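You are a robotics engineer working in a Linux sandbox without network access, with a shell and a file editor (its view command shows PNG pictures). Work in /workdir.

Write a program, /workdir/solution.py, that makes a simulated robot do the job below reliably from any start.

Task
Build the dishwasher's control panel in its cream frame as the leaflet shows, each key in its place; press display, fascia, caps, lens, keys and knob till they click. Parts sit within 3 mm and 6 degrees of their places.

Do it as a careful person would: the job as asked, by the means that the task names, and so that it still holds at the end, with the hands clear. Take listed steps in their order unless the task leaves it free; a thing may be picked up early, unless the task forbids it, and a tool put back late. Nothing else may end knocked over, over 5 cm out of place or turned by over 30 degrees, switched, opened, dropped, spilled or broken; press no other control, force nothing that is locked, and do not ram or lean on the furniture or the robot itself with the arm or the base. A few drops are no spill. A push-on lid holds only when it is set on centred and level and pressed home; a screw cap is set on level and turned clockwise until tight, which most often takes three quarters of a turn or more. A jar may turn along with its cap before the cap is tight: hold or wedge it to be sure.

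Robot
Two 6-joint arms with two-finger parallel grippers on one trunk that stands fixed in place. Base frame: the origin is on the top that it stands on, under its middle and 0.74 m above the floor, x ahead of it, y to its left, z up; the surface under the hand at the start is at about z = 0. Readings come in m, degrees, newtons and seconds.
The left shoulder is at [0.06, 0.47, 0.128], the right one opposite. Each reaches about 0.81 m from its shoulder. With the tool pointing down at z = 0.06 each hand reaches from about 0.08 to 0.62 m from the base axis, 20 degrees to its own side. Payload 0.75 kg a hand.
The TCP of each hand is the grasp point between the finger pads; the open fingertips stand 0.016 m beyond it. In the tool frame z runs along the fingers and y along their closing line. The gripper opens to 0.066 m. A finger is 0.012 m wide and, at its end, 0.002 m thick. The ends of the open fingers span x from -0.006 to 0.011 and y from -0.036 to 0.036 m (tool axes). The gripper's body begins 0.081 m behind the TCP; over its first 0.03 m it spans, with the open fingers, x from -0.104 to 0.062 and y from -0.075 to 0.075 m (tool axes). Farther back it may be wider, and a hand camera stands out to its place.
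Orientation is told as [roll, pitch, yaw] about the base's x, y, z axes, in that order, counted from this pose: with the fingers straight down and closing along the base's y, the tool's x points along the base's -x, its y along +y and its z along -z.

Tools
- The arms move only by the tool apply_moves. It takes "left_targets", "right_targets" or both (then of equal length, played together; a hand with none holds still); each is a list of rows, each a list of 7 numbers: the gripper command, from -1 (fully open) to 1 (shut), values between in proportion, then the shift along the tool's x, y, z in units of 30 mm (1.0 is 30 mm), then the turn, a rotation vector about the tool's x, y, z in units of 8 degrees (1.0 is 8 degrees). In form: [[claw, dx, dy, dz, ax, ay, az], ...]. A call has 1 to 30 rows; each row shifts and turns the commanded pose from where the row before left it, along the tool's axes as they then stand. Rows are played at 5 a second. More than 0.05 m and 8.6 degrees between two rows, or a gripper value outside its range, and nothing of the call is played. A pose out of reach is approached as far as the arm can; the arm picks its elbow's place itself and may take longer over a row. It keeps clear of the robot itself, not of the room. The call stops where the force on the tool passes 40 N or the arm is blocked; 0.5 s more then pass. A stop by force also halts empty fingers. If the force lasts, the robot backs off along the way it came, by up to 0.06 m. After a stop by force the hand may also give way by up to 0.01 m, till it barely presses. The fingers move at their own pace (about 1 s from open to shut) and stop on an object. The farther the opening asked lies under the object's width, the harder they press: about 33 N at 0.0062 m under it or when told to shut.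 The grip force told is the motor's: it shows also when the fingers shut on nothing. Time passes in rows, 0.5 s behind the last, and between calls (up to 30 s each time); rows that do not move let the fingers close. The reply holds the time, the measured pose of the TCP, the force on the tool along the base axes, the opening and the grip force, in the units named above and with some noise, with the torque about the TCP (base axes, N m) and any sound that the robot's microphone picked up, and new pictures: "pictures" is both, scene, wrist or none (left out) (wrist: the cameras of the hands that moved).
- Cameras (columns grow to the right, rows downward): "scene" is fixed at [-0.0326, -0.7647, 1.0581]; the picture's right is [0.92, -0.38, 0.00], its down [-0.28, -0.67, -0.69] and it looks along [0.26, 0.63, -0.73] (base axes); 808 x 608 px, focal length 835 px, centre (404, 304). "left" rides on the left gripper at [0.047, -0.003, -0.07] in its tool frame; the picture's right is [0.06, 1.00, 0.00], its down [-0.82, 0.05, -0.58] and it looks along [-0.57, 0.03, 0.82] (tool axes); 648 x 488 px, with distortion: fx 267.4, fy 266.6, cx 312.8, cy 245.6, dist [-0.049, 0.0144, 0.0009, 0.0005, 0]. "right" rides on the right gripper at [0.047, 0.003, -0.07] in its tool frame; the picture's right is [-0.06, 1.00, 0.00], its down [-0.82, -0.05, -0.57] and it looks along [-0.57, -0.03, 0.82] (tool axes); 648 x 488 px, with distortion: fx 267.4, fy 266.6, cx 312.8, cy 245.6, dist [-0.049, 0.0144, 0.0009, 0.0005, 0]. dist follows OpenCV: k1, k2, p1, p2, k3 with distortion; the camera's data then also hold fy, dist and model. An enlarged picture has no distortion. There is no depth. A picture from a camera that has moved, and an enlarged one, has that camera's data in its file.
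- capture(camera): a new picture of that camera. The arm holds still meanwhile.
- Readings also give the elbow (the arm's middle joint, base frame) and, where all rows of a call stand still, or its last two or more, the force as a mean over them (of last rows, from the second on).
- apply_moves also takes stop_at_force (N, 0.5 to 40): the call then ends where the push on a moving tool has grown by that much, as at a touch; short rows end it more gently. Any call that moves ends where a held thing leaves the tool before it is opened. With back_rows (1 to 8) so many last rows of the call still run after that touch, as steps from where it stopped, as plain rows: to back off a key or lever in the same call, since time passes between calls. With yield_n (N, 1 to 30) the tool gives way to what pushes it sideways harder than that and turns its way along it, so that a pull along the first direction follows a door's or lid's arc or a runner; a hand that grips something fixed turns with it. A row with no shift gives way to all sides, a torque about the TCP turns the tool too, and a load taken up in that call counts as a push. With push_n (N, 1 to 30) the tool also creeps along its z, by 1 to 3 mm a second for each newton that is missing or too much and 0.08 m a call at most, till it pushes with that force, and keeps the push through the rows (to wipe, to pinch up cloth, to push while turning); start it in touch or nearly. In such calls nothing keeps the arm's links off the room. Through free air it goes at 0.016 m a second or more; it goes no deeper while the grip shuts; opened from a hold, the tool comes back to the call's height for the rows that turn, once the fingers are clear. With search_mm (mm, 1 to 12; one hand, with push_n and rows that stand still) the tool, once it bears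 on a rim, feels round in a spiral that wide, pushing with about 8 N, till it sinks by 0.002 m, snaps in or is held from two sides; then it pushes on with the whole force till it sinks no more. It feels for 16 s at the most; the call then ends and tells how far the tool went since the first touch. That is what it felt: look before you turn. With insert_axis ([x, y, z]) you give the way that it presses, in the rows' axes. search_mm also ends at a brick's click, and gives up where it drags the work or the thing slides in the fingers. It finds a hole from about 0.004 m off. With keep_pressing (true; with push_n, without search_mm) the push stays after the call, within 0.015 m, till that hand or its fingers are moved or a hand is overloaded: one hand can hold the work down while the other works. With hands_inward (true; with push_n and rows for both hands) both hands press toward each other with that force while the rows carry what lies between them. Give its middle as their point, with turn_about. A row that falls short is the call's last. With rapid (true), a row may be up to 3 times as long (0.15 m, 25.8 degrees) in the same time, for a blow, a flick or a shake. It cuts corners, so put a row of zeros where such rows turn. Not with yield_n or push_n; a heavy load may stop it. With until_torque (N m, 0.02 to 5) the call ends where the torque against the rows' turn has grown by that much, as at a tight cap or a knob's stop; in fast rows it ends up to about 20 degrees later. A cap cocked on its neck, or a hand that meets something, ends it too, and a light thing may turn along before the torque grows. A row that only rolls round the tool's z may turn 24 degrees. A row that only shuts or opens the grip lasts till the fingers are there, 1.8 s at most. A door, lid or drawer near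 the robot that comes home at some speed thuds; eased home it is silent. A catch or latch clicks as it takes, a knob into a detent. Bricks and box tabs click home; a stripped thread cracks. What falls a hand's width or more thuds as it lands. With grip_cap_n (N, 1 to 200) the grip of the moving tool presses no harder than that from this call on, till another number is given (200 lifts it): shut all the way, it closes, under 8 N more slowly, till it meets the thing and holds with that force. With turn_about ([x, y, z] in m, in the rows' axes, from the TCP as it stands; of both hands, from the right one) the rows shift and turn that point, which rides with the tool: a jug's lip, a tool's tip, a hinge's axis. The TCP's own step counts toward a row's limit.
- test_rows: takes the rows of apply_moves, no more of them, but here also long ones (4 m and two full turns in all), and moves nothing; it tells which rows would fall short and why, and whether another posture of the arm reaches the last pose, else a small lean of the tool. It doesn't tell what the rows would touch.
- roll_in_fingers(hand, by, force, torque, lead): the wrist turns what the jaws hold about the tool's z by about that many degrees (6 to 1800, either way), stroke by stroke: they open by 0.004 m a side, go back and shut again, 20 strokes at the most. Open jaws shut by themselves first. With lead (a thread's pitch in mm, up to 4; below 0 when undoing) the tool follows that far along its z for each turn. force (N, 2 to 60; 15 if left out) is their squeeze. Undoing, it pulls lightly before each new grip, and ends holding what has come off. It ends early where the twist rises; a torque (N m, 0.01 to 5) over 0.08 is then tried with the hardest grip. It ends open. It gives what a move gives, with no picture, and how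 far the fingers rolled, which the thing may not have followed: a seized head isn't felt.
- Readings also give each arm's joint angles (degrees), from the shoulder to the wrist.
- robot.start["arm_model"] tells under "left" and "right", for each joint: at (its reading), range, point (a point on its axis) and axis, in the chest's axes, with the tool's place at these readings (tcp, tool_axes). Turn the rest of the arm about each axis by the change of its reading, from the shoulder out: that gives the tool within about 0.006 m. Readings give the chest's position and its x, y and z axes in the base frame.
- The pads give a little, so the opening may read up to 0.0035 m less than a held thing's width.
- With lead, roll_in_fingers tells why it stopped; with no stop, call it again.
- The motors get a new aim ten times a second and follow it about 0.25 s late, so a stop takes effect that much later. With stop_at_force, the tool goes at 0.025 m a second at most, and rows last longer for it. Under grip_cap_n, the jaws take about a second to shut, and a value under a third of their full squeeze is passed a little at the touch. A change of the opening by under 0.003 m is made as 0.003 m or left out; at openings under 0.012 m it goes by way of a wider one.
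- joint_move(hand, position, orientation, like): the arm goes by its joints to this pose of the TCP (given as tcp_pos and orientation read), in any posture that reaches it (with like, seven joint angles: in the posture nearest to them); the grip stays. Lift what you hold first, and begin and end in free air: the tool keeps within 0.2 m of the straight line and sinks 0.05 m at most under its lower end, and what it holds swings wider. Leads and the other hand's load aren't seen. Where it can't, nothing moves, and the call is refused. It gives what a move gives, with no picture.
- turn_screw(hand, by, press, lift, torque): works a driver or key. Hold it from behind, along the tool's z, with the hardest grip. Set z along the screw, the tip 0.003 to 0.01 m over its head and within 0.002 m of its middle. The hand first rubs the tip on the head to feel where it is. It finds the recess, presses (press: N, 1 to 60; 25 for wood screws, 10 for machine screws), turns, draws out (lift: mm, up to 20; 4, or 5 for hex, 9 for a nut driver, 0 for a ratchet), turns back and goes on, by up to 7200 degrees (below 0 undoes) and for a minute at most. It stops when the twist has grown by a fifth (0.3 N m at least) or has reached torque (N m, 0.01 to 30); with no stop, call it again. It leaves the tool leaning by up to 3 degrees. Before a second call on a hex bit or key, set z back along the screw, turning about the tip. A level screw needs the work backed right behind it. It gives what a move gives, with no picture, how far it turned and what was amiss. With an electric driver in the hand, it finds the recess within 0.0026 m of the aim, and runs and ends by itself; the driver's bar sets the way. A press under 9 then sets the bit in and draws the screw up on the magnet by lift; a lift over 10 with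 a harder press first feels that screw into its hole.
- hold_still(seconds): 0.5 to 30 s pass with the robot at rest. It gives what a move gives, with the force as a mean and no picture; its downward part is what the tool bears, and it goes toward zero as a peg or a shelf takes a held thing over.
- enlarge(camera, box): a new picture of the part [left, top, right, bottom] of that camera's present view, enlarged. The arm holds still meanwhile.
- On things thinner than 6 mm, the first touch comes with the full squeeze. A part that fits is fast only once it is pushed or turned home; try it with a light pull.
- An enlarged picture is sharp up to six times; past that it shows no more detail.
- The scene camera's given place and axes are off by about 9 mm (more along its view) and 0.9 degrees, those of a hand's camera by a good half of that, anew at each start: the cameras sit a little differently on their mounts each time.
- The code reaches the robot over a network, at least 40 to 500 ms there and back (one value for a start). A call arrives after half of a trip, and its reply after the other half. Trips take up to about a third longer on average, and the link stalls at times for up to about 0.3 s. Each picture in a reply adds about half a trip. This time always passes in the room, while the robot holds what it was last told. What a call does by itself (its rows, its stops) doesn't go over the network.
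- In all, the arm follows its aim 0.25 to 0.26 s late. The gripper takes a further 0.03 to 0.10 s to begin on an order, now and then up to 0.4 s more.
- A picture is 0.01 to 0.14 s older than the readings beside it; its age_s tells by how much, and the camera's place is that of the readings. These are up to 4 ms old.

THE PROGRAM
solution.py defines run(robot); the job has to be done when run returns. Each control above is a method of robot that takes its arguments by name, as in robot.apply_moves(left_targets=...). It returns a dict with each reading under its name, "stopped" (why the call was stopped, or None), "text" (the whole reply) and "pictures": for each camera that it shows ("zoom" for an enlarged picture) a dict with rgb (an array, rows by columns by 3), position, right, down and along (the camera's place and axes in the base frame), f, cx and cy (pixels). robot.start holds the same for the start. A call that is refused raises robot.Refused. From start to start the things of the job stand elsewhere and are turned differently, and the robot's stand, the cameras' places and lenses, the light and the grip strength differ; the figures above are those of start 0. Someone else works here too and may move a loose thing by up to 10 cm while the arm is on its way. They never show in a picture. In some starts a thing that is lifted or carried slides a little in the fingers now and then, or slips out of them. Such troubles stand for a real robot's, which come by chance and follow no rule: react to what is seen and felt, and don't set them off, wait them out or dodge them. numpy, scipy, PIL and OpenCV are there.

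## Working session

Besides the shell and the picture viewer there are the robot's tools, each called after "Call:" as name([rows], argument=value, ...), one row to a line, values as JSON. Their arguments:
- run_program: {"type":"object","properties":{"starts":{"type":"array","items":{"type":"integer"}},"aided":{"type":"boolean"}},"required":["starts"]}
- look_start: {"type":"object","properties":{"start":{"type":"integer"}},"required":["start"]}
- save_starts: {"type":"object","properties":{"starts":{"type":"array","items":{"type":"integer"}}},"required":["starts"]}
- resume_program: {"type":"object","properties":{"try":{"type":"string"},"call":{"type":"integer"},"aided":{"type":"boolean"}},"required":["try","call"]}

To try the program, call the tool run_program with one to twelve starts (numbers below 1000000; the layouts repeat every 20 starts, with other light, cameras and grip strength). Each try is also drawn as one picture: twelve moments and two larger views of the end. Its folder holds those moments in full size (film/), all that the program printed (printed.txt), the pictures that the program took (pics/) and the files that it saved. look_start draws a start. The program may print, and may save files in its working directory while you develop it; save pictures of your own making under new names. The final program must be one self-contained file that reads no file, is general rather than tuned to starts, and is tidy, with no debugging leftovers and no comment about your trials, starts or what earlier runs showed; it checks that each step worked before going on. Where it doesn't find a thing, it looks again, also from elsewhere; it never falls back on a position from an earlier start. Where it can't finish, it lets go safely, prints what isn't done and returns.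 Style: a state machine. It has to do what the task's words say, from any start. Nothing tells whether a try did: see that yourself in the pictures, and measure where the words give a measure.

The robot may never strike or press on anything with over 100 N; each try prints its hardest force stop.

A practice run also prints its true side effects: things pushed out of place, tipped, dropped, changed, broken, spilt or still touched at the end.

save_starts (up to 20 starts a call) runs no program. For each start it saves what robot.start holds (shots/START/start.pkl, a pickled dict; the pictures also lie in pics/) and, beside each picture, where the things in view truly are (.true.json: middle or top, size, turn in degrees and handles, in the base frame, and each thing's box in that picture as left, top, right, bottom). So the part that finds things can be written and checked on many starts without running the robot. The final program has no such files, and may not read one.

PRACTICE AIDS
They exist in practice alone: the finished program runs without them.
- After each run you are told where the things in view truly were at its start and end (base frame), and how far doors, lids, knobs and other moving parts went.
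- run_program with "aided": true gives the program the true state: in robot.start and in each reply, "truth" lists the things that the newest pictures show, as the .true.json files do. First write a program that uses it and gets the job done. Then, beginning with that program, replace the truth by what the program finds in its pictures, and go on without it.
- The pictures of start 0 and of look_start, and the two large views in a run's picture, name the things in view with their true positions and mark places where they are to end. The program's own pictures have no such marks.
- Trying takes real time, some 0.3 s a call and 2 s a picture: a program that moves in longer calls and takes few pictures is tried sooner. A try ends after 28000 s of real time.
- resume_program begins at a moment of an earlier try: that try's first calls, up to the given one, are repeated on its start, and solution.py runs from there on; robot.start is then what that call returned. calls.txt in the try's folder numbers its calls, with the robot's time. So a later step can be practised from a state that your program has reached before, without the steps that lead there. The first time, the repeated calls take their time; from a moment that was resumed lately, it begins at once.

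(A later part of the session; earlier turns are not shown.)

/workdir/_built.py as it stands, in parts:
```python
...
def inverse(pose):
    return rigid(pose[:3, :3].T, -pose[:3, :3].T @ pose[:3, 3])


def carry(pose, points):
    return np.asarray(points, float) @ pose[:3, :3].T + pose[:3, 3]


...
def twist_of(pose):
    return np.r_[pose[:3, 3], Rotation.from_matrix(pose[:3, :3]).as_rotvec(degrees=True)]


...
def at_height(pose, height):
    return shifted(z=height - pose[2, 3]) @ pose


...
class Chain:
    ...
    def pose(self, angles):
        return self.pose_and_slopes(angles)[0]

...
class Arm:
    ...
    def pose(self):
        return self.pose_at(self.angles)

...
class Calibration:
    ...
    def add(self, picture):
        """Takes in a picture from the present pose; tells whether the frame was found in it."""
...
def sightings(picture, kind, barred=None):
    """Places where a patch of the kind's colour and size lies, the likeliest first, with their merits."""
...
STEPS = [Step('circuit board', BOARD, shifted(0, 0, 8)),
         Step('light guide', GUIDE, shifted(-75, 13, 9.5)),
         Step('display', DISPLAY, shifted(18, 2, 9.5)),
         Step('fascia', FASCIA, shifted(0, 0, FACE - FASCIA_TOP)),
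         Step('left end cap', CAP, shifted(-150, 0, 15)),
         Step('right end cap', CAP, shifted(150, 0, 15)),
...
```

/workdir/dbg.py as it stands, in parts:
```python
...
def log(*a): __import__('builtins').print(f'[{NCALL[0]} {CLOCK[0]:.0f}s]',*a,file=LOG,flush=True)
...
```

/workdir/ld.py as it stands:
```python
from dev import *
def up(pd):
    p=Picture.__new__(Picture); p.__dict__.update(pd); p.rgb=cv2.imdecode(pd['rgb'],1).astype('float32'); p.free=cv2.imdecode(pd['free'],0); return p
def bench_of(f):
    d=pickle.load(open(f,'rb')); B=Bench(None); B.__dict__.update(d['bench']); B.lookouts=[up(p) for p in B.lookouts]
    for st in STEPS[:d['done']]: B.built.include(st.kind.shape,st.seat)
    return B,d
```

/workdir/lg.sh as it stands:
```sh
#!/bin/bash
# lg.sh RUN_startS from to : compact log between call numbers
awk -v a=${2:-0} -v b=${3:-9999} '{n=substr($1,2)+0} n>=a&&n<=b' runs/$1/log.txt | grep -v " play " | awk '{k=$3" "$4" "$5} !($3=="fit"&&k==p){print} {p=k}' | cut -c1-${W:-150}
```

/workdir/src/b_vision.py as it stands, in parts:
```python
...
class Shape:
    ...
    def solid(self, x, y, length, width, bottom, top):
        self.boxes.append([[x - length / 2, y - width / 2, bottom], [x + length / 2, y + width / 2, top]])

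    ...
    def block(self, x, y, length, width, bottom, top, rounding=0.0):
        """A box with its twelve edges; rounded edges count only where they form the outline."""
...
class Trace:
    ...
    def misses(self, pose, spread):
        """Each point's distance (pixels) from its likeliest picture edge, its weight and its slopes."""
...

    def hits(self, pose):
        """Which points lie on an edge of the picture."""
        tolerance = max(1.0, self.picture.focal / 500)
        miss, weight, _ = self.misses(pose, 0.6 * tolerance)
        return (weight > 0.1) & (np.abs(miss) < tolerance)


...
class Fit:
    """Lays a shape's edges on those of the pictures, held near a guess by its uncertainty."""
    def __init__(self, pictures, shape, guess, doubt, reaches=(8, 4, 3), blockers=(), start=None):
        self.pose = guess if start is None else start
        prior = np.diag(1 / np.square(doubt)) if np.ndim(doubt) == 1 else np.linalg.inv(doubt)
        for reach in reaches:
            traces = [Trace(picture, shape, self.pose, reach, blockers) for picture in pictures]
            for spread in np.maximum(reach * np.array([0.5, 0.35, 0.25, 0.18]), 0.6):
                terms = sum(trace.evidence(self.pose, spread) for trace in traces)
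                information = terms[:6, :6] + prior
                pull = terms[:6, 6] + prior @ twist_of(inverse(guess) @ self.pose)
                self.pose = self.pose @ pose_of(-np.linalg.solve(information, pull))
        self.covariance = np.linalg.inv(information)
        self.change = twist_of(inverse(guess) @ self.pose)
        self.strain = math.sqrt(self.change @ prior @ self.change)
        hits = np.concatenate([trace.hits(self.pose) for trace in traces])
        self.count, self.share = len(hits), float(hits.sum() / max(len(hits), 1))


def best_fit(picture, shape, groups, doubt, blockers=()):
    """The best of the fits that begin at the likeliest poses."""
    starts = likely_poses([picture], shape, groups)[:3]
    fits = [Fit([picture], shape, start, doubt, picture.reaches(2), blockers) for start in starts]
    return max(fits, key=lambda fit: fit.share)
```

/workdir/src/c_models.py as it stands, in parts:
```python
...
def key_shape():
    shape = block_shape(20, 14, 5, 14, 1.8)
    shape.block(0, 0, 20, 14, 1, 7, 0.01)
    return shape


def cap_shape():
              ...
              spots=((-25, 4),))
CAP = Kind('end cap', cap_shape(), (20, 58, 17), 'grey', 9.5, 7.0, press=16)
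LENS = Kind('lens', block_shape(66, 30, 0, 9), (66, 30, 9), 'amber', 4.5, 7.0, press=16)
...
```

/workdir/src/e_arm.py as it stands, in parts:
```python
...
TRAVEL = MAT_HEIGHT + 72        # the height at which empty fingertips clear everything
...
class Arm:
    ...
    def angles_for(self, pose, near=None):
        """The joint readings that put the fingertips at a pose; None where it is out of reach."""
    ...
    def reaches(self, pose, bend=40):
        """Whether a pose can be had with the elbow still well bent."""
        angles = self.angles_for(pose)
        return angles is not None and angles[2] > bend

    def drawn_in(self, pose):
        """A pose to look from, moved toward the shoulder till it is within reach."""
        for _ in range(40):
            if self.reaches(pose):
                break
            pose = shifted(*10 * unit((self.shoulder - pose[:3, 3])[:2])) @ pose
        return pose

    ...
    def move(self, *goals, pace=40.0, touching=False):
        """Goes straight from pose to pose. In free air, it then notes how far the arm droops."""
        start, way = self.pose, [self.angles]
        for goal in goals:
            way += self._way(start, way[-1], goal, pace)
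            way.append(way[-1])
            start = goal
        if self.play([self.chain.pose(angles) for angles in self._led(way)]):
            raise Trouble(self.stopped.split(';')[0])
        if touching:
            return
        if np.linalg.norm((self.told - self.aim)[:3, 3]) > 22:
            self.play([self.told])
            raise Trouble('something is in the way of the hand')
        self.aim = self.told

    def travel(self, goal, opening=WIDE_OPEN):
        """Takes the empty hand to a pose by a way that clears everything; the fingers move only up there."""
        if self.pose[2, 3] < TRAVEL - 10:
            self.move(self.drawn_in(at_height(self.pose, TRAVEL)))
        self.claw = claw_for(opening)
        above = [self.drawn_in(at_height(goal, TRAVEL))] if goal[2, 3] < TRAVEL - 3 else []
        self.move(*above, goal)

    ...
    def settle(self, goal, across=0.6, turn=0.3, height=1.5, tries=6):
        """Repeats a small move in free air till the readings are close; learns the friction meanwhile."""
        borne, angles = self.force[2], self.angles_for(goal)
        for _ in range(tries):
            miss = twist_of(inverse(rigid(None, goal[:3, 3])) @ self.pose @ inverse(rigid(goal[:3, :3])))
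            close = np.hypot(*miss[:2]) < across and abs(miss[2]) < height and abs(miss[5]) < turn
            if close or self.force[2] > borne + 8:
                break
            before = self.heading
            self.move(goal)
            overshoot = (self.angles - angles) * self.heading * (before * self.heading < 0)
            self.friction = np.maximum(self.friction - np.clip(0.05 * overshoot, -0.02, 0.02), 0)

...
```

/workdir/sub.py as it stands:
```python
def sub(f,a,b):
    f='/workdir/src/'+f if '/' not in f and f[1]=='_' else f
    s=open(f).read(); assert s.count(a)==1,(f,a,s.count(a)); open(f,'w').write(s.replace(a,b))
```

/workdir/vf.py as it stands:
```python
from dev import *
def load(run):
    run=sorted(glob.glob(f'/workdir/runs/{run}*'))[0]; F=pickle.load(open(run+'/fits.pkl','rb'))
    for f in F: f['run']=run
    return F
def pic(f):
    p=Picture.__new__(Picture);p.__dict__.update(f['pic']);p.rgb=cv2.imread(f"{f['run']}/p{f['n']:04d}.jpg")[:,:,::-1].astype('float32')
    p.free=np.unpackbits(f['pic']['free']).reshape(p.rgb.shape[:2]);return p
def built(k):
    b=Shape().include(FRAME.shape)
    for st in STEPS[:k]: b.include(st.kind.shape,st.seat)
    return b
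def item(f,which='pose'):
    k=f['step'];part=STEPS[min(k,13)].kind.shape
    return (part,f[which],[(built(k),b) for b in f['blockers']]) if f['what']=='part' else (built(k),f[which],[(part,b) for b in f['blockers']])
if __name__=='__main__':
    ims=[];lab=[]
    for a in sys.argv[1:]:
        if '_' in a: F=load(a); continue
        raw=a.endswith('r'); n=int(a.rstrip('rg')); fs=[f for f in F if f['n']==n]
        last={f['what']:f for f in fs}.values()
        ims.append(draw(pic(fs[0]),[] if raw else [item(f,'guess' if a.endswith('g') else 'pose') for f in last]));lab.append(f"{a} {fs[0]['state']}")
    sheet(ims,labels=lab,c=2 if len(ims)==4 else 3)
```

View /workdir/v/a.png

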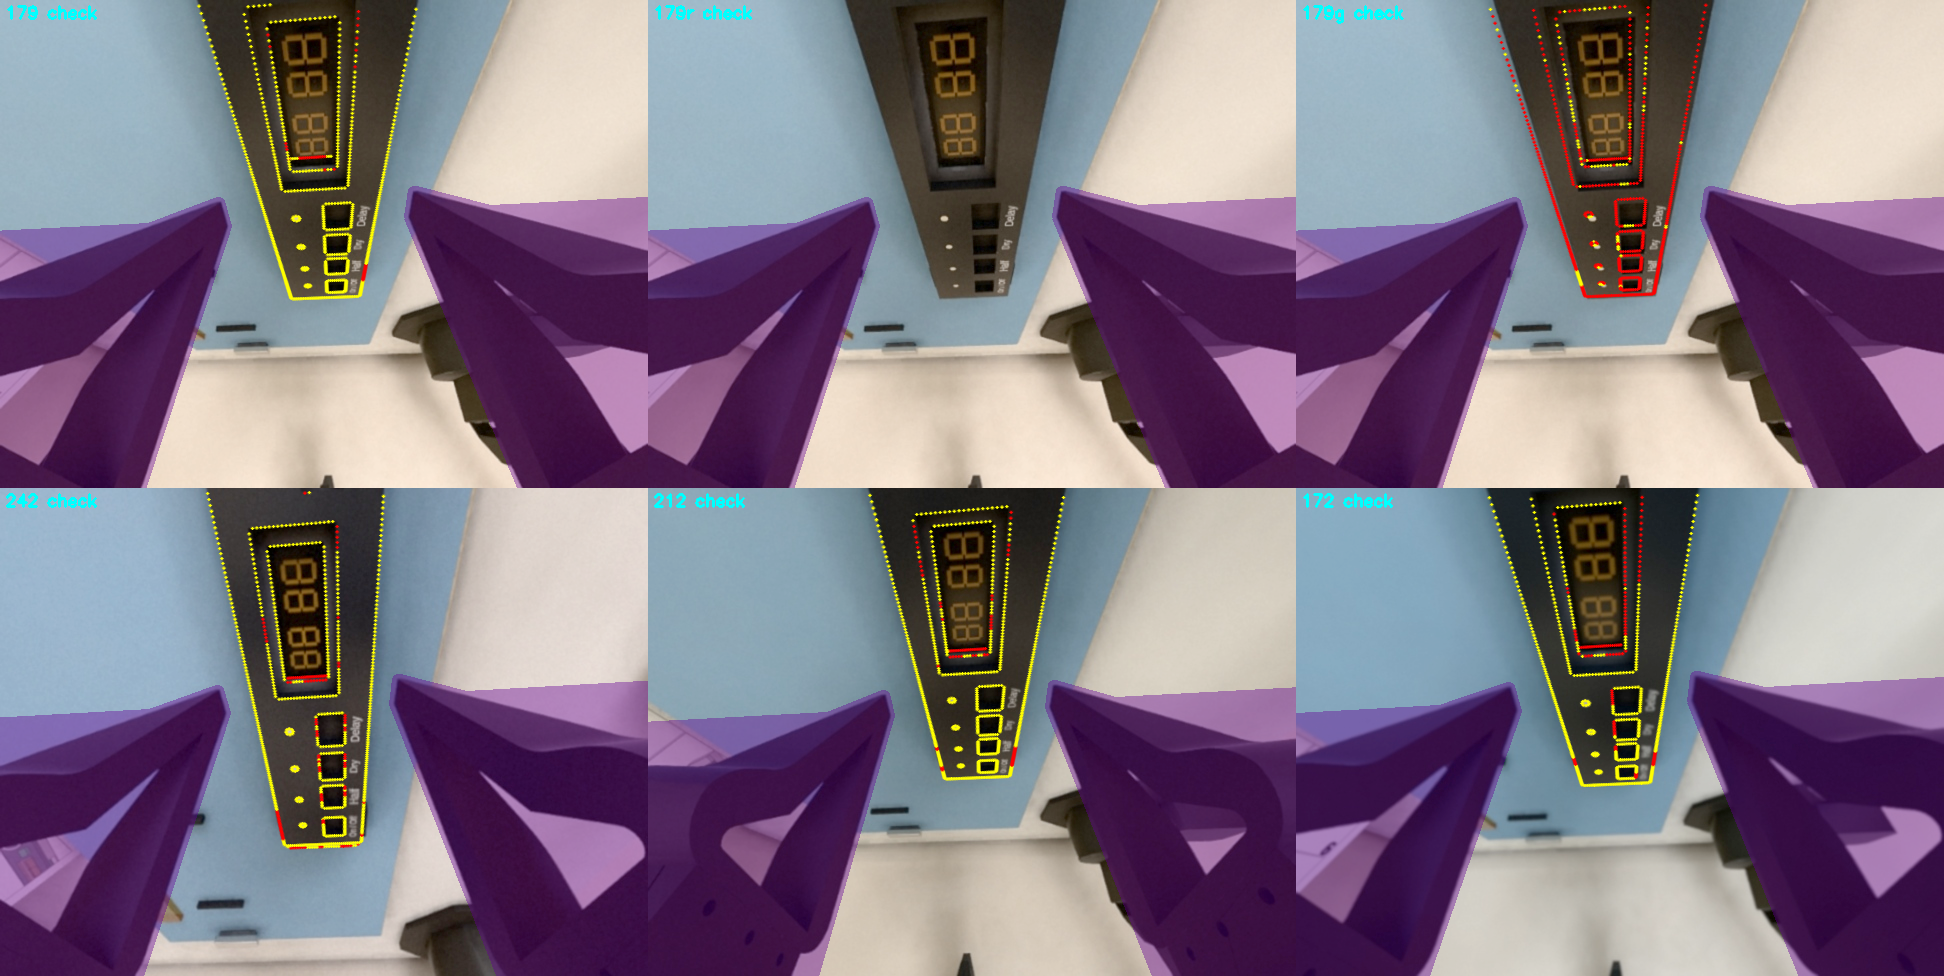

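```bash
cd /workdir && f(){ awk -v a=$2 -v b=$3 '{n=substr($1,2)+0} n>=a&&n<=b' runs/$1/log.txt | cut -c1-140 | awk '{k=$3" "$4" "$5} !(($3=="TRUE")&&k==p){print} {p=k}'; echo; }; f 021_start20 149 172; for s in 21 22 24 25 26 27 28; do awk '/CHECK fascia/{k=1} /PRESS|LOOK/{k=0} k&&/fit/' runs/021_start$s/log.txt | cut -c1-120; done; python3 vf.py 021_start20 162 164 166 195 197 199
```

```text
[149 241s]    play 7  [-1.22  0.78 15.42  0.04  0.25 -0.13] F [ 2.  -2.7 -0.6] open 0
[149 241s] ADVANCE display left
[149 241s] FIND fascia left
[149 241s] APPROACH fascia left
[153 257s]    LOST [219. 129.  10.] yaw 0 tilt 0
[153 257s]    fit part p153 n=724 share=0.96 moved [-0.19  0.43 -0.1   0.04  0.08  0.1 ] strain 0.3
[153 257s]    fit part p153 n=724 share=0.96 moved [-0.19 -0.36 -0.1   0.05  0.08 -0.51] strain 0.3
[153 257s]    fit part p153 n=724 share=0.95 moved [-0.2   0.43 -0.1   0.04  0.09  0.71] strain 0.4
[153 257s]    colour 0.89 0.00
[153 257s] GRASP fascia right
[159 266s] BRING fascia right
[161 270s]    TRUE -1.0 64.0 foot 14.5 top 36.5 yaw -0.0 tilt 1
[161 270s]    fit part p161 n=693 share=0.93 moved [-0.13 -0.03 -0.14  0.02  0.12 -0.19] strain 0.5
[161 270s]    fit built p161 n=435 share=0.91 moved [ 0.4   0.25  0.53 -0.36 -0.19 -0.03] strain 0.9
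[161 270s]    EST [-1.07 63.62 15.02  0.6  -0.31  0.01] held [ 0.18 -0.03 -0.41 -0.27  0.26 -0.19]
[162 273s] ALIGN fascia right
[163 273s]    TRUE 2.0 0.0 foot 42.5 top 65.5 yaw -0.0 tilt 1
[163 273s]    fit part p163 n=693 share=0.94 moved [ 0.   -0.01  0.01 -0.01 -0.01 -0.  ] strain 0.1
[163 273s]    fit built p163 n=316 share=0.71 moved [ 0.26 -0.06 -0.14 -0.02  0.01 -0.04] strain 0.6
[163 273s]    EST [ 1.99 -0.8  43.26  0.07 -0.45  0.16] held [ 0.18 -0.04 -0.4  -0.28  0.25 -0.19]
[164 275s]    play 7  [-1.39 -0.28 17.48 -0.01  0.47  0.04] F [1.5 4.8 0.2] open 57
[165 275s]    TRUE -1.0 0.0 foot 17.5 top 39.5 yaw -0.0 tilt 0
[165 275s]    fit part p165 n=693 share=0.92 moved [-0.    0.    0.   -0.   -0.01 -0.  ] strain 0.0
[165 275s]    fit built p165 n=159 share=0.87 moved [ 0.   -0.09  0.02  0.02 -0.04  0.04] strain 0.3
[165 275s]    EST [-1.37 -0.17 17.46 -0.03  0.51  0.  ] held [ 0.18 -0.04 -0.4  -0.28  0.25 -0.19]
[166 276s]    play 4  [ 1.44 -0.25  8.61 -0.11  0.01 -0.23] F [-1.8 -3.9 -0.9] open 57
[167 278s]    play 4  [ 0.74  1.16  7.92  0.08 -0.18 -0.11] F [-2.5 -6.7 -2.5] open 57
[168 279s]    play 4  [-0.06  1.03  8.9   0.07  0.02 -0.01] F [-2.3 -5.4 -1.9] open 57
[169 280s]    play 4  [-0.18 -0.05  5.22  0.17  0.03 -0.13] F [ 0.   1.1 -0.6] open 57
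[170 282s]    play 4  [-1.74 -0.57 10.39  0.07  0.22  0.09] F [ 2.4  5.3 -0.3] open 57
[171 283s]    play 4  [ 1.31 -0.24  7.12 -0.11 -0.29  0.16] F [-1.7 -4.2 -2.9] open 57
[172 285s]    play 4  [-0.61  1.14  9.4   0.08  0.12 -0.21] F [-0.9 -2.2 -2.1] open 57

[168 295s]    fit built p168 n=49 share=1.00 moved [-2.31  0.04 -0.8  -0.06 -0.27 -0.05] strain 3.9
[168 295s]    fit part p168 n=730 share=0.88 moved [-2.02 -0.36 -0.19 -0.14  0.1  -0.48] strain 2.7
[242 388s]    fit built p242 n=0 share=0.00 moved [ 0.  0.  0. -0. -0.  0.] strain 0.0
[242 388s]    fit part p242 n=741 share=0.88 moved [-0.11  0.22  0.43  0.17  0.03  0.2 ] strain 0.5
[195 321s]    fit built p195 n=28 share=1.00 moved [ 0.27  0.04 -0.75  0.01 -0.34 -0.01] strain 1.7
[195 321s]    fit part p195 n=731 share=0.91 moved [-0.5  -0.46  0.07 -0.29  0.14  0.06] strain 0.9
[212 419s]    fit built p212 n=0 share=0.00 moved [ 0.  0.  0. -0. -0.  0.] strain 0.0
[212 419s]    fit part p212 n=729 share=0.91 moved [ 0.04 -1.08  0.38 -0.01  0.09  0.02] strain 1.4
[181 314s]    fit built p181 n=49 share=1.00 moved [ 0.06  0.04 -0.62  0.03 -0.24 -0.01] strain 1.2
[181 314s]    fit part p181 n=761 share=0.91 moved [ 0.17  0.27  1.27 -0.2  -0.07  0.18] strain 0.7
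[172 345s]    fit built p172 n=21 share=0.00 moved [ 0.  0.  0.  0.  0. -0.] strain 0.0
[172 345s]    fit part p172 n=701 share=0.85 moved [-0.8  -0.99  1.22  0.02  0.24  0.02] strain 1.7
[178 373s]    fit built p178 n=21 share=1.00 moved [-0.35  0.    0.17 -0.01 -0.01 -0.  ] strain 0.7
[178 373s]    fit part p178 n=651 share=0.88 moved [ 0.09  0.16 -0.11 -0.26  0.25  0.09] strain 0.4Traceback (most recent call last):
  File "/workdir/vf.py", line 22, in <module>
    ims.append(draw(pic(fs[0]),[] if raw else [item(f,'guess' if a.endswith('g') else 'pose') for f in last]));lab.append(f"{a} {fs[0]['state']}")
                        ~~^^^
IndexError: list index out of range
```

View /workdir/v/a.png

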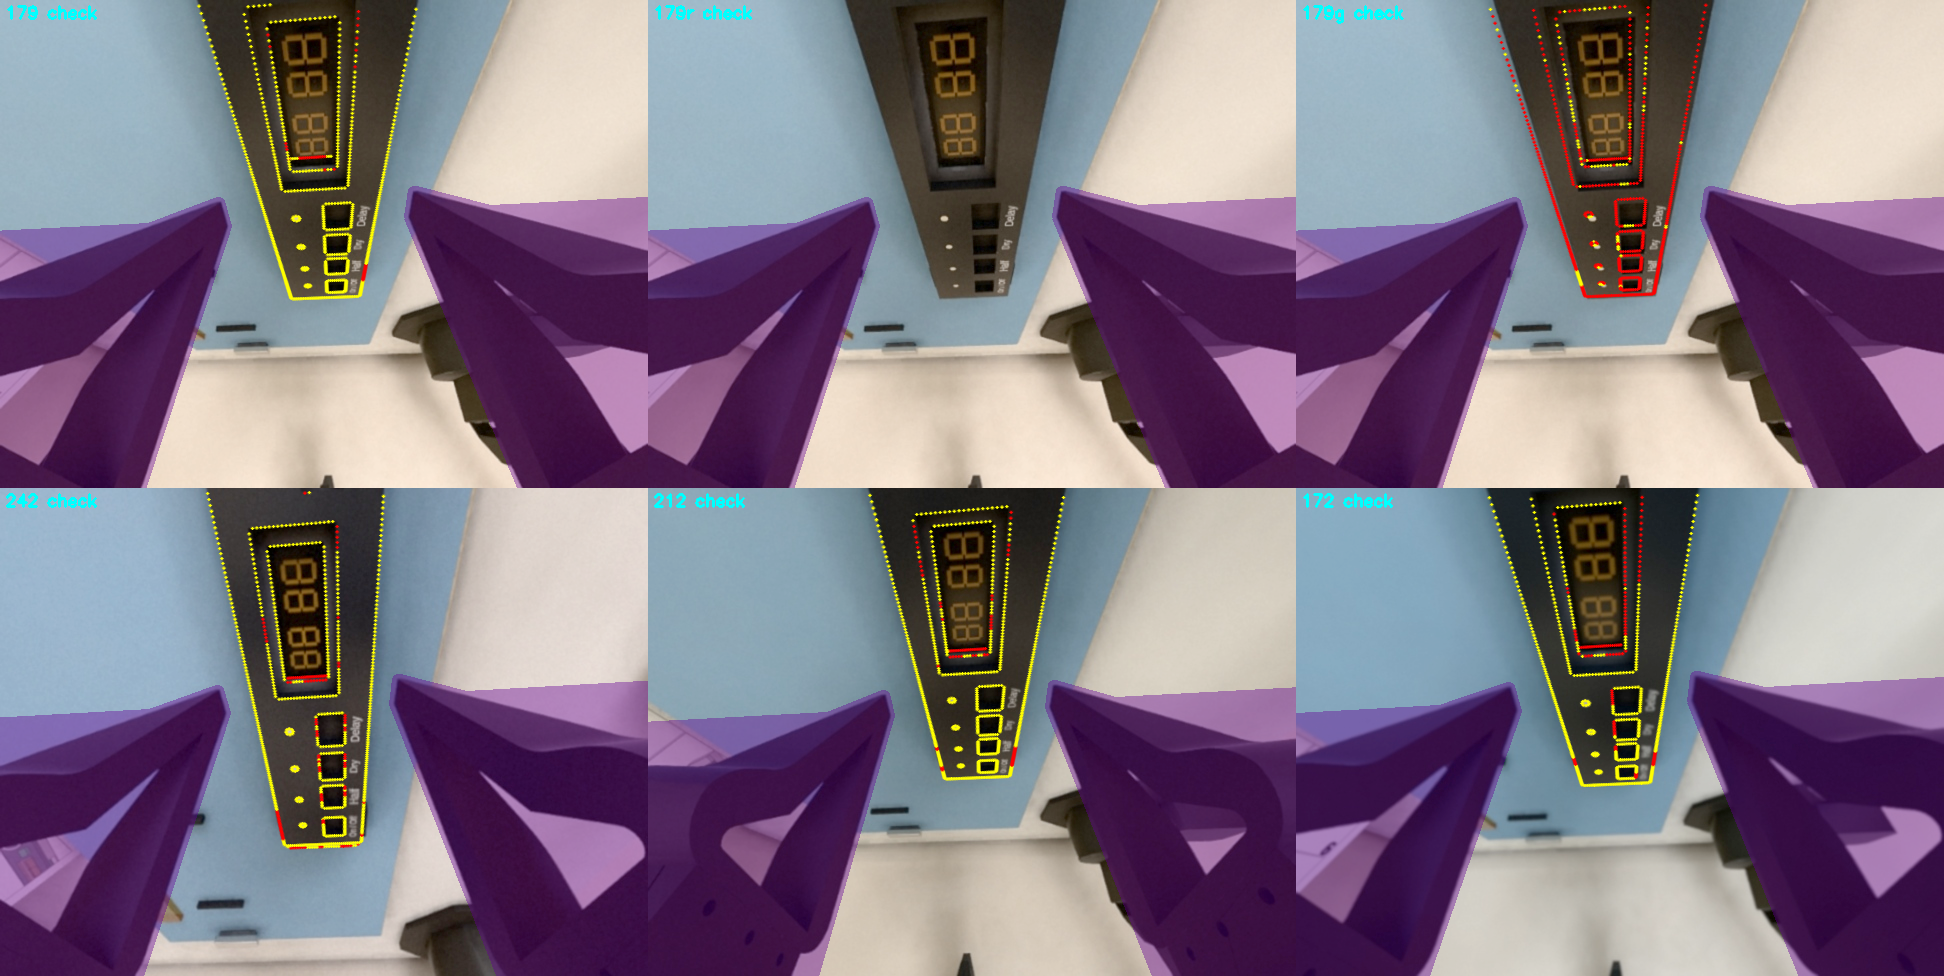

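```bash
cd /workdir && cat > st4.py <<'E'
import sys,re,glob,numpy as np,collections
np.set_printoptions(precision=2,suppress=True,linewidth=200,floatmode='fixed')
EN={'circuit board':6,'light guide':4,'display':4,'fascia':6,'cap':7,'lens':7,'key':7,'dial ring':4.5,'knob':8}
num=lambda s:[float(x) for x in re.findall(r'-?\d+\.?\d*',s)]
R=collections.defaultdict(list)
for d in [d for a in sys.argv[1:] for d in sorted(glob.glob(f'runs/{a}*'))]:
    last=None;state=None;first=False
    for l in open(d+'/log.txt'):
        m=re.match(r'\[(\d+) (\d+)s\] +(\w+)(.*)',l)
        if not m: continue
        n,t,k,rest=m.groups(); rest=rest.strip()
        if k=='INSERT': nm,side=rest.rsplit(' ',1); kind=next(h for h in EN if nm.endswith(h)); first=True; s=1 if side=='left' else -1
        if k=='EST': last=num(rest)[:3]
        if k=='play':
            v=num(rest)
            if first and last: R[kind].append([s*last[0],last[1],last[2]-EN[kind],s*v[1],v[2],v[3],v[3]>EN[kind]-1.3]); first=False
            last=v[1:4]
print('before(out,v,z-entry) after(out,v,z) blocked')
for k,a in R.items():
    a=np.array(a); b=a[:,6]>0
    print(k[:8].ljust(8),len(a),b.sum(),'free',a[~b,:6].mean(0),a[~b,3:5].std(0),'blocked',a[b,:6].mean(0) if b.any() else '')
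a=np.vstack([np.array(v) for v in R.values()])
for c in 0,1:
  for lo,hi in (-9,-.4),(-.4,-.15),(-.15,.15),(.15,.4),(.4,9):
    m=(a[:,c]>lo)&(a[:,c]<=hi); print(c,lo,hi,m.sum(),'%.2f'%a[m,6].mean())
E
python3 st4.py 016 017 018 019 020 021
cat > t21.py <<'E'
from ld import *
import collections
R=collections.defaultdict(list)
for run in sorted(glob.glob('runs/021*')):
    fs=sorted(glob.glob(run+'/s*_find.pkl')); B,d=bench_of(fs[0])
    for kind in dict.fromkeys(s.kind for s in STEPS):
        seen=sorted([(m,carry(inverse(B.frame),pose[:3,3])[:2]) for p in B.lookouts for m,pose in sightings(p,kind,B.in_frame)],key=lambda q:-q[0])
        cl=[]
        for m,q in seen:
            if all(np.linalg.norm(q-c)>max(25,kind.face[0]/2) for _,c in cl): cl.append((m,q))
        R[kind.name].append(' '.join('%.2f'%m for m,_ in cl[:4 if 'option' in kind.name else 3 if 'cap' in kind.name else 2]))
for k,v in R.items(): print(k[:10].ljust(10),' | '.join(v))
E
python3 t21.py
```

```text
before(out,v,z-entry) after(out,v,z) blocked
circuit  32 6 free [-0.05  0.03  2.36  0.02 -0.01  1.41] [0.70 0.50] blocked [-2.25  6.62  2.99 -1.98  6.59  5.93]
light gu 33 13 free [-0.05  0.12  2.56  0.15  0.25  1.31] [0.85 0.50] blocked [0.37 0.28 4.37 1.86 0.64 6.10]
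display  29 12 free [-0.08 -0.07  2.35  0.27  0.10  1.70] [0.66 0.46] blocked [-0.13 -0.13  2.56  1.07  0.55  4.05]
fascia   29 3 free [-0.13  0.01  2.38  0.22  0.12  2.31] [0.72 0.74] blocked [ 1.57  1.14  8.05  2.10  0.90 11.74]
cap      41 17 free [ 0.03  0.02  2.40 -0.08  0.22  1.59] [0.37 0.43] blocked [0.52 0.14 3.52 0.65 0.71 8.01]
lens     19 1 free [-0.11  0.15  2.43  0.24  0.14  2.53] [0.56 0.39] blocked [-0.26 -0.34  3.44  3.72  0.90  6.30]
key      94 22 free [-0.04  0.00  2.61  0.22  0.11  1.92] [0.62 0.47] blocked [ 0.22 -0.09  2.94  2.18  0.73  6.84]
dial rin 19 12 free [-0.51 -0.02  2.27  0.30  0.21  1.30] [0.39 0.33] blocked [ 0.00 -0.06  2.34  1.18  0.39  4.37]
knob     21 7 free [-0.00  0.03  2.60  0.33  0.02  2.44] [0.52 0.47] blocked [-0.20  0.16  3.81  2.75  1.45  8.92]
0 -9 -0.4 50 0.22
0 -0.4 -0.15 68 0.28
0 -0.15 0.15 86 0.23
0 0.15 0.4 63 0.24
0 0.4 9 49 0.55
1 -9 -0.4 39 0.36
1 -0.4 -0.15 70 0.29
1 -0.15 0.15 97 0.24
1 0.15 0.4 57 0.30
1 0.4 9 53 0.34
circuit bo 0.69 | 0.70 | 0.78 | 0.76 | 0.75 | 0.69 | 0.68 | 0.67
light guid 0.94 0.45 | 0.98 0.46 | 1.00 0.47 | 0.95 0.46 | 0.99 0.47 | 0.96 0.52 | 0.97 0.45 | 0.95 0.45
display    0.98 0.73 | 0.97 0.71 | 0.94 0.75 | 0.99 0.74 | 0.98 0.75 | 0.96 0.77 | 0.96 0.75 | 0.97 0.73
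fascia     0.79 0.39 | 0.88 0.40 | 0.87 0.39 | 0.87 0.38 | 0.87 | 0.81 0.38 | 0.80 0.36 | 0.79 0.39
end cap    0.98 0.97 0.71 | 0.97 0.92 0.71 | 0.98 0.97 0.73 | 0.99 0.90 0.72 | 0.97 0.97 0.77 | 0.98 0.95 0.80 | 0.98 0.98 0.74 | 0.99 0.96 0.71
lens       0.97 0.53 | 0.93 0.53 | 0.97 0.49 | 0.97 0.52 | 0.95 0.51 | 0.97 0.50 | 0.95 0.51 | 0.97 0.56
power key  0.99 | 0.95 | 0.97 | 0.99 | 0.98 | 0.99 | 0.98 0.65 | 0.97
option key 0.99 0.98 0.86 0.80 | 0.99 0.98 0.88 0.84 | 1.00 0.98 0.86 0.79 | 0.99 0.98 0.83 0.81 | 1.00 0.99 0.87 0.79 | 0.98 0.98 0.92 0.79 | 1.00 1.00 0.84 0.80 | 1.00 0.98 0.87 0.82
start key  0.98 0.84 | 0.98 0.81 | 0.97 0.83 | 0.98 0.82 | 1.00 0.83 | 1.00 0.83 | 1.00 0.79 | 0.99 0.82
dial ring  0.99 0.36 | 0.98 0.40 | 0.98 0.38 | 0.98 0.36 | 1.00 0.39 | 0.99 0.36 | 0.99 0.40 | 0.96 0.39
knob       0.98 0.54 | 0.99 0.55 | 0.98 0.59 | 0.99 0.56 | 0.99 0.56 | 0.98 0.61 | 0.99 0.56 | 0.99 0.56
```

```bash
cd /workdir && cat > e1.py <<'E'
from sub import sub
sub('c_models.py',"""    shape.block(0, 0, 20, 14, 1, 7, 0.01)
""","""    shape.block(0, 0, 20, 14, 1, 7, 0.01)
    shape.solid(0, 0, 20, 10.4, 1, 12.2)
    shape.solid(0, 0, 16.4, 14, 1, 12.2)
""")
sub('c_models.py',"'grey', 9.5, 7.0, press=16)","'grey', 9.5, 7.0, press=16)")
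sub('b_vision.py','''    def hits(self, pose):
        """Which points lie on an edge of the picture."""
        tolerance = max(1.0, self.picture.focal / 500)
        miss, weight, _ = self.misses(pose, 0.6 * tolerance)
        return (weight > 0.1) & (np.abs(miss) < tolerance)
''','''    def hits(self, pose):
        """How clearly, from 0 to 1, each point lies on an edge of the picture."""
        tolerance = max(1.0, self.picture.focal / 500)
        miss, weight, _ = self.misses(pose, 0.6 * tolerance)
        return weight * (weight > 0.1) * (np.abs(miss) < tolerance)
''')
sub('b_vision.py','''        self.count, self.share = len(hits), float(hits.sum() / max(len(hits), 1))
''','''        self.count, self.share = len(hits), np.count_nonzero(hits) / max(len(hits), 1)
        self.merit = (self.share + hits.sum() / max(len(hits), 1)) / 2
''')
sub('b_vision.py',"return max(fits, key=lambda fit: fit.share)","return max(fits, key=lambda fit: fit.merit)")
sub('e_arm.py','''        if np.linalg.norm((self.told - self.aim)[:3, 3]) > 22:
''','''        x, y, z = (self.told - self.aim)[:3, 3]
        if math.hypot(x, y, max(z, 0)) > 22:
''')
sub('e_arm.py','''        if self.pose[2, 3] < TRAVEL - 10:
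            self.move(self.drawn_in(at_height(self.pose, TRAVEL)))
''','''        for margin in 10, 16, 16:
            if self.pose[2, 3] < TRAVEL - margin:
                self.move(self.drawn_in(at_height(self.pose, TRAVEL)))
''')
sub('e_arm.py','''        borne, angles = self.force[2], self.angles_for(goal)
        for _ in range(tries):
''','''        borne, angles, short = self.force[2], self.angles_for(goal), 0
        for _ in range(tries):
''')
sub('e_arm.py','''            if close or self.force[2] > borne + 8:
''','''            if close or self.force[2] > borne + 8 or short > 12:
''')
sub('e_arm.py','''            self.move(goal)
            overshoot''','''            self.move(goal)
            short += (self.pose - goal)[2, 3]
            overshoot''')
E
python3 e1.py; cat sub.py; cat > t22.py <<'E'
from vf import *
import collections
# refit all key pictures with the present model
R=collections.defaultdict(list)
for run in sorted(glob.glob('runs/021*')):
    F=load(run[5:]); seen=set()
    for f in F[::-1]:
        if f['what']=='part' and 7<=f['step']<=11 and f['n'] not in seen:
            seen.add(f['n']); p=pic(f); sh,pose,bl=item(f)
            if f['share']<0.45: continue
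            g=Fit([p],sh,f['guess'],f['doubt'],p.reaches(1.5),bl,start=f['pose'])
            R[f['state']].append([f['share'],g.share,g.merit,g.count,*np.abs(twist_of(inverse(f['pose'])@g.pose))[:3]])
for k,v in R.items():
    v=np.array(v); print(k,len(v),'mean',v.mean(0),'min',v.min(0)[:4],'low',np.sort(v[:,1])[:6])
E
python3 t22.py
```

```text
def sub(f,a,b):
    f='/workdir/src/'+f if '/' not in f and f[1]=='_' else f
    s=open(f).read(); assert s.count(a)==1,(f,a,s.count(a)); open(f,'w').write(s.replace(a,b))
check 34 mean [ 0.84  0.99  0.98 43.59  0.27  0.15  0.56] min [ 0.6   0.88  0.84 26.  ] low [0.88 0.94 0.94 0.96 0.98 0.98]
align 78 mean [ 0.96  0.99  0.97 37.4   0.01  0.01  0.03] min [ 0.62  0.58  0.54 33.  ] low [0.58 0.86 0.97 0.97 0.97 0.98]
bring 39 mean [ 0.94  0.99  0.96 37.36  0.04  0.01  0.05] min [ 0.65  0.64  0.59 35.  ] low [0.64 0.95 0.97 1.   1.   1.  ]
approach 64 mean [ 0.74  0.84  0.8  62.42  0.15  0.11  0.36] min [ 0.47  0.49  0.43 31.  ] low [0.49 0.51 0.52 0.52 0.53 0.55]
```

```bash
cd /workdir && ./lg.sh 021_start21 377 402; grep -n "" runs/021_start21/calls.txt | sed -n '386,394p' | cut -c1-220; python3 vf.py 021_start21 386 386r 2>&1 | tail -1
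```

```text
[377 628s]    TRUE 0.0 0.0 foot 1.0 top 15.0 yaw -0.0 tilt 0
[377 628s]    fit built p376 n=801 share=0.93 moved [-0.18  0.21 -0.02  0.04 -0.02  0.04] strain 0.6
[377 628s]    fit part p377 n=77 share=0.60 moved [-0.45  0.12  2.58 -0.13 -0.11 -0.23] strain 1.1
[377 628s] PRINT Half key: it does not sit in its place
[377 628s] LOOK_NEAR Half key left
[379 630s]    LOST [-88.  -9.  33.] yaw 0 tilt 0
[383 635s]    fit built p382 n=977 share=0.77 moved [-0.14  0.9   0.23  0.15 -0.03  0.02] strain 1.8
[383 635s]    colour 1.00 0.28
[383 635s]    HUNT (array([-150.62,   15.85,   30.4 ]), 'yaw 88 tilt 11') 2s
[383 635s] APPROACH Half key left
[385 639s]    fit part p385 n=65 share=0.74 moved [ 0.36  0.28 -0.18  1.35 -0.01  6.75] strain 2.3
[385 639s]    colour 1.00 0.23
[385 639s] GRASP Half key left
[391 648s] PRINT Half key: the fingers did not get hold of it
[391 648s] RECOVER Half key left
[391 648s] LOOK_NEAR Half key left
[394 653s]    LOST [-88.  -8.  33.] yaw 0 tilt 0
[398 658s]    fit built p397 n=476 share=0.92 moved [ 0.27 -1.52 -0.22 -0.02  0.11 -0.18] strain 3.3
[398 658s]    colour 0.03 0.30
[398 658s]    colour 0.02 0.31
[398 658s]    HUNT None 8s
[398 658s] FIND Half key left
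[398 658s] APPROACH Half key left
[401 677s]    LOST [304.  45.   7.] yaw 0 tilt 0
[401 677s]    fit part p401 n=48 share=0.98 moved [ 0.74  0.63  1.28  0.07  0.01 -3.76] strain 1.6
[401 677s]    colour 1.00 0.00
[401 677s] GRASP Half key right
386:386 640.6 s apply_moves
387:387 642.0 s apply_moves
388:388 643.7 s apply_moves
389:389 645.1 s apply_moves
390:390 646.5 s apply_moves
391:391 647.9 s apply_moves
392:392 649.4 s apply_moves
393:393 653.0 s apply_moves
394:394 653.1 s capture
IndexError: list index out of range
```

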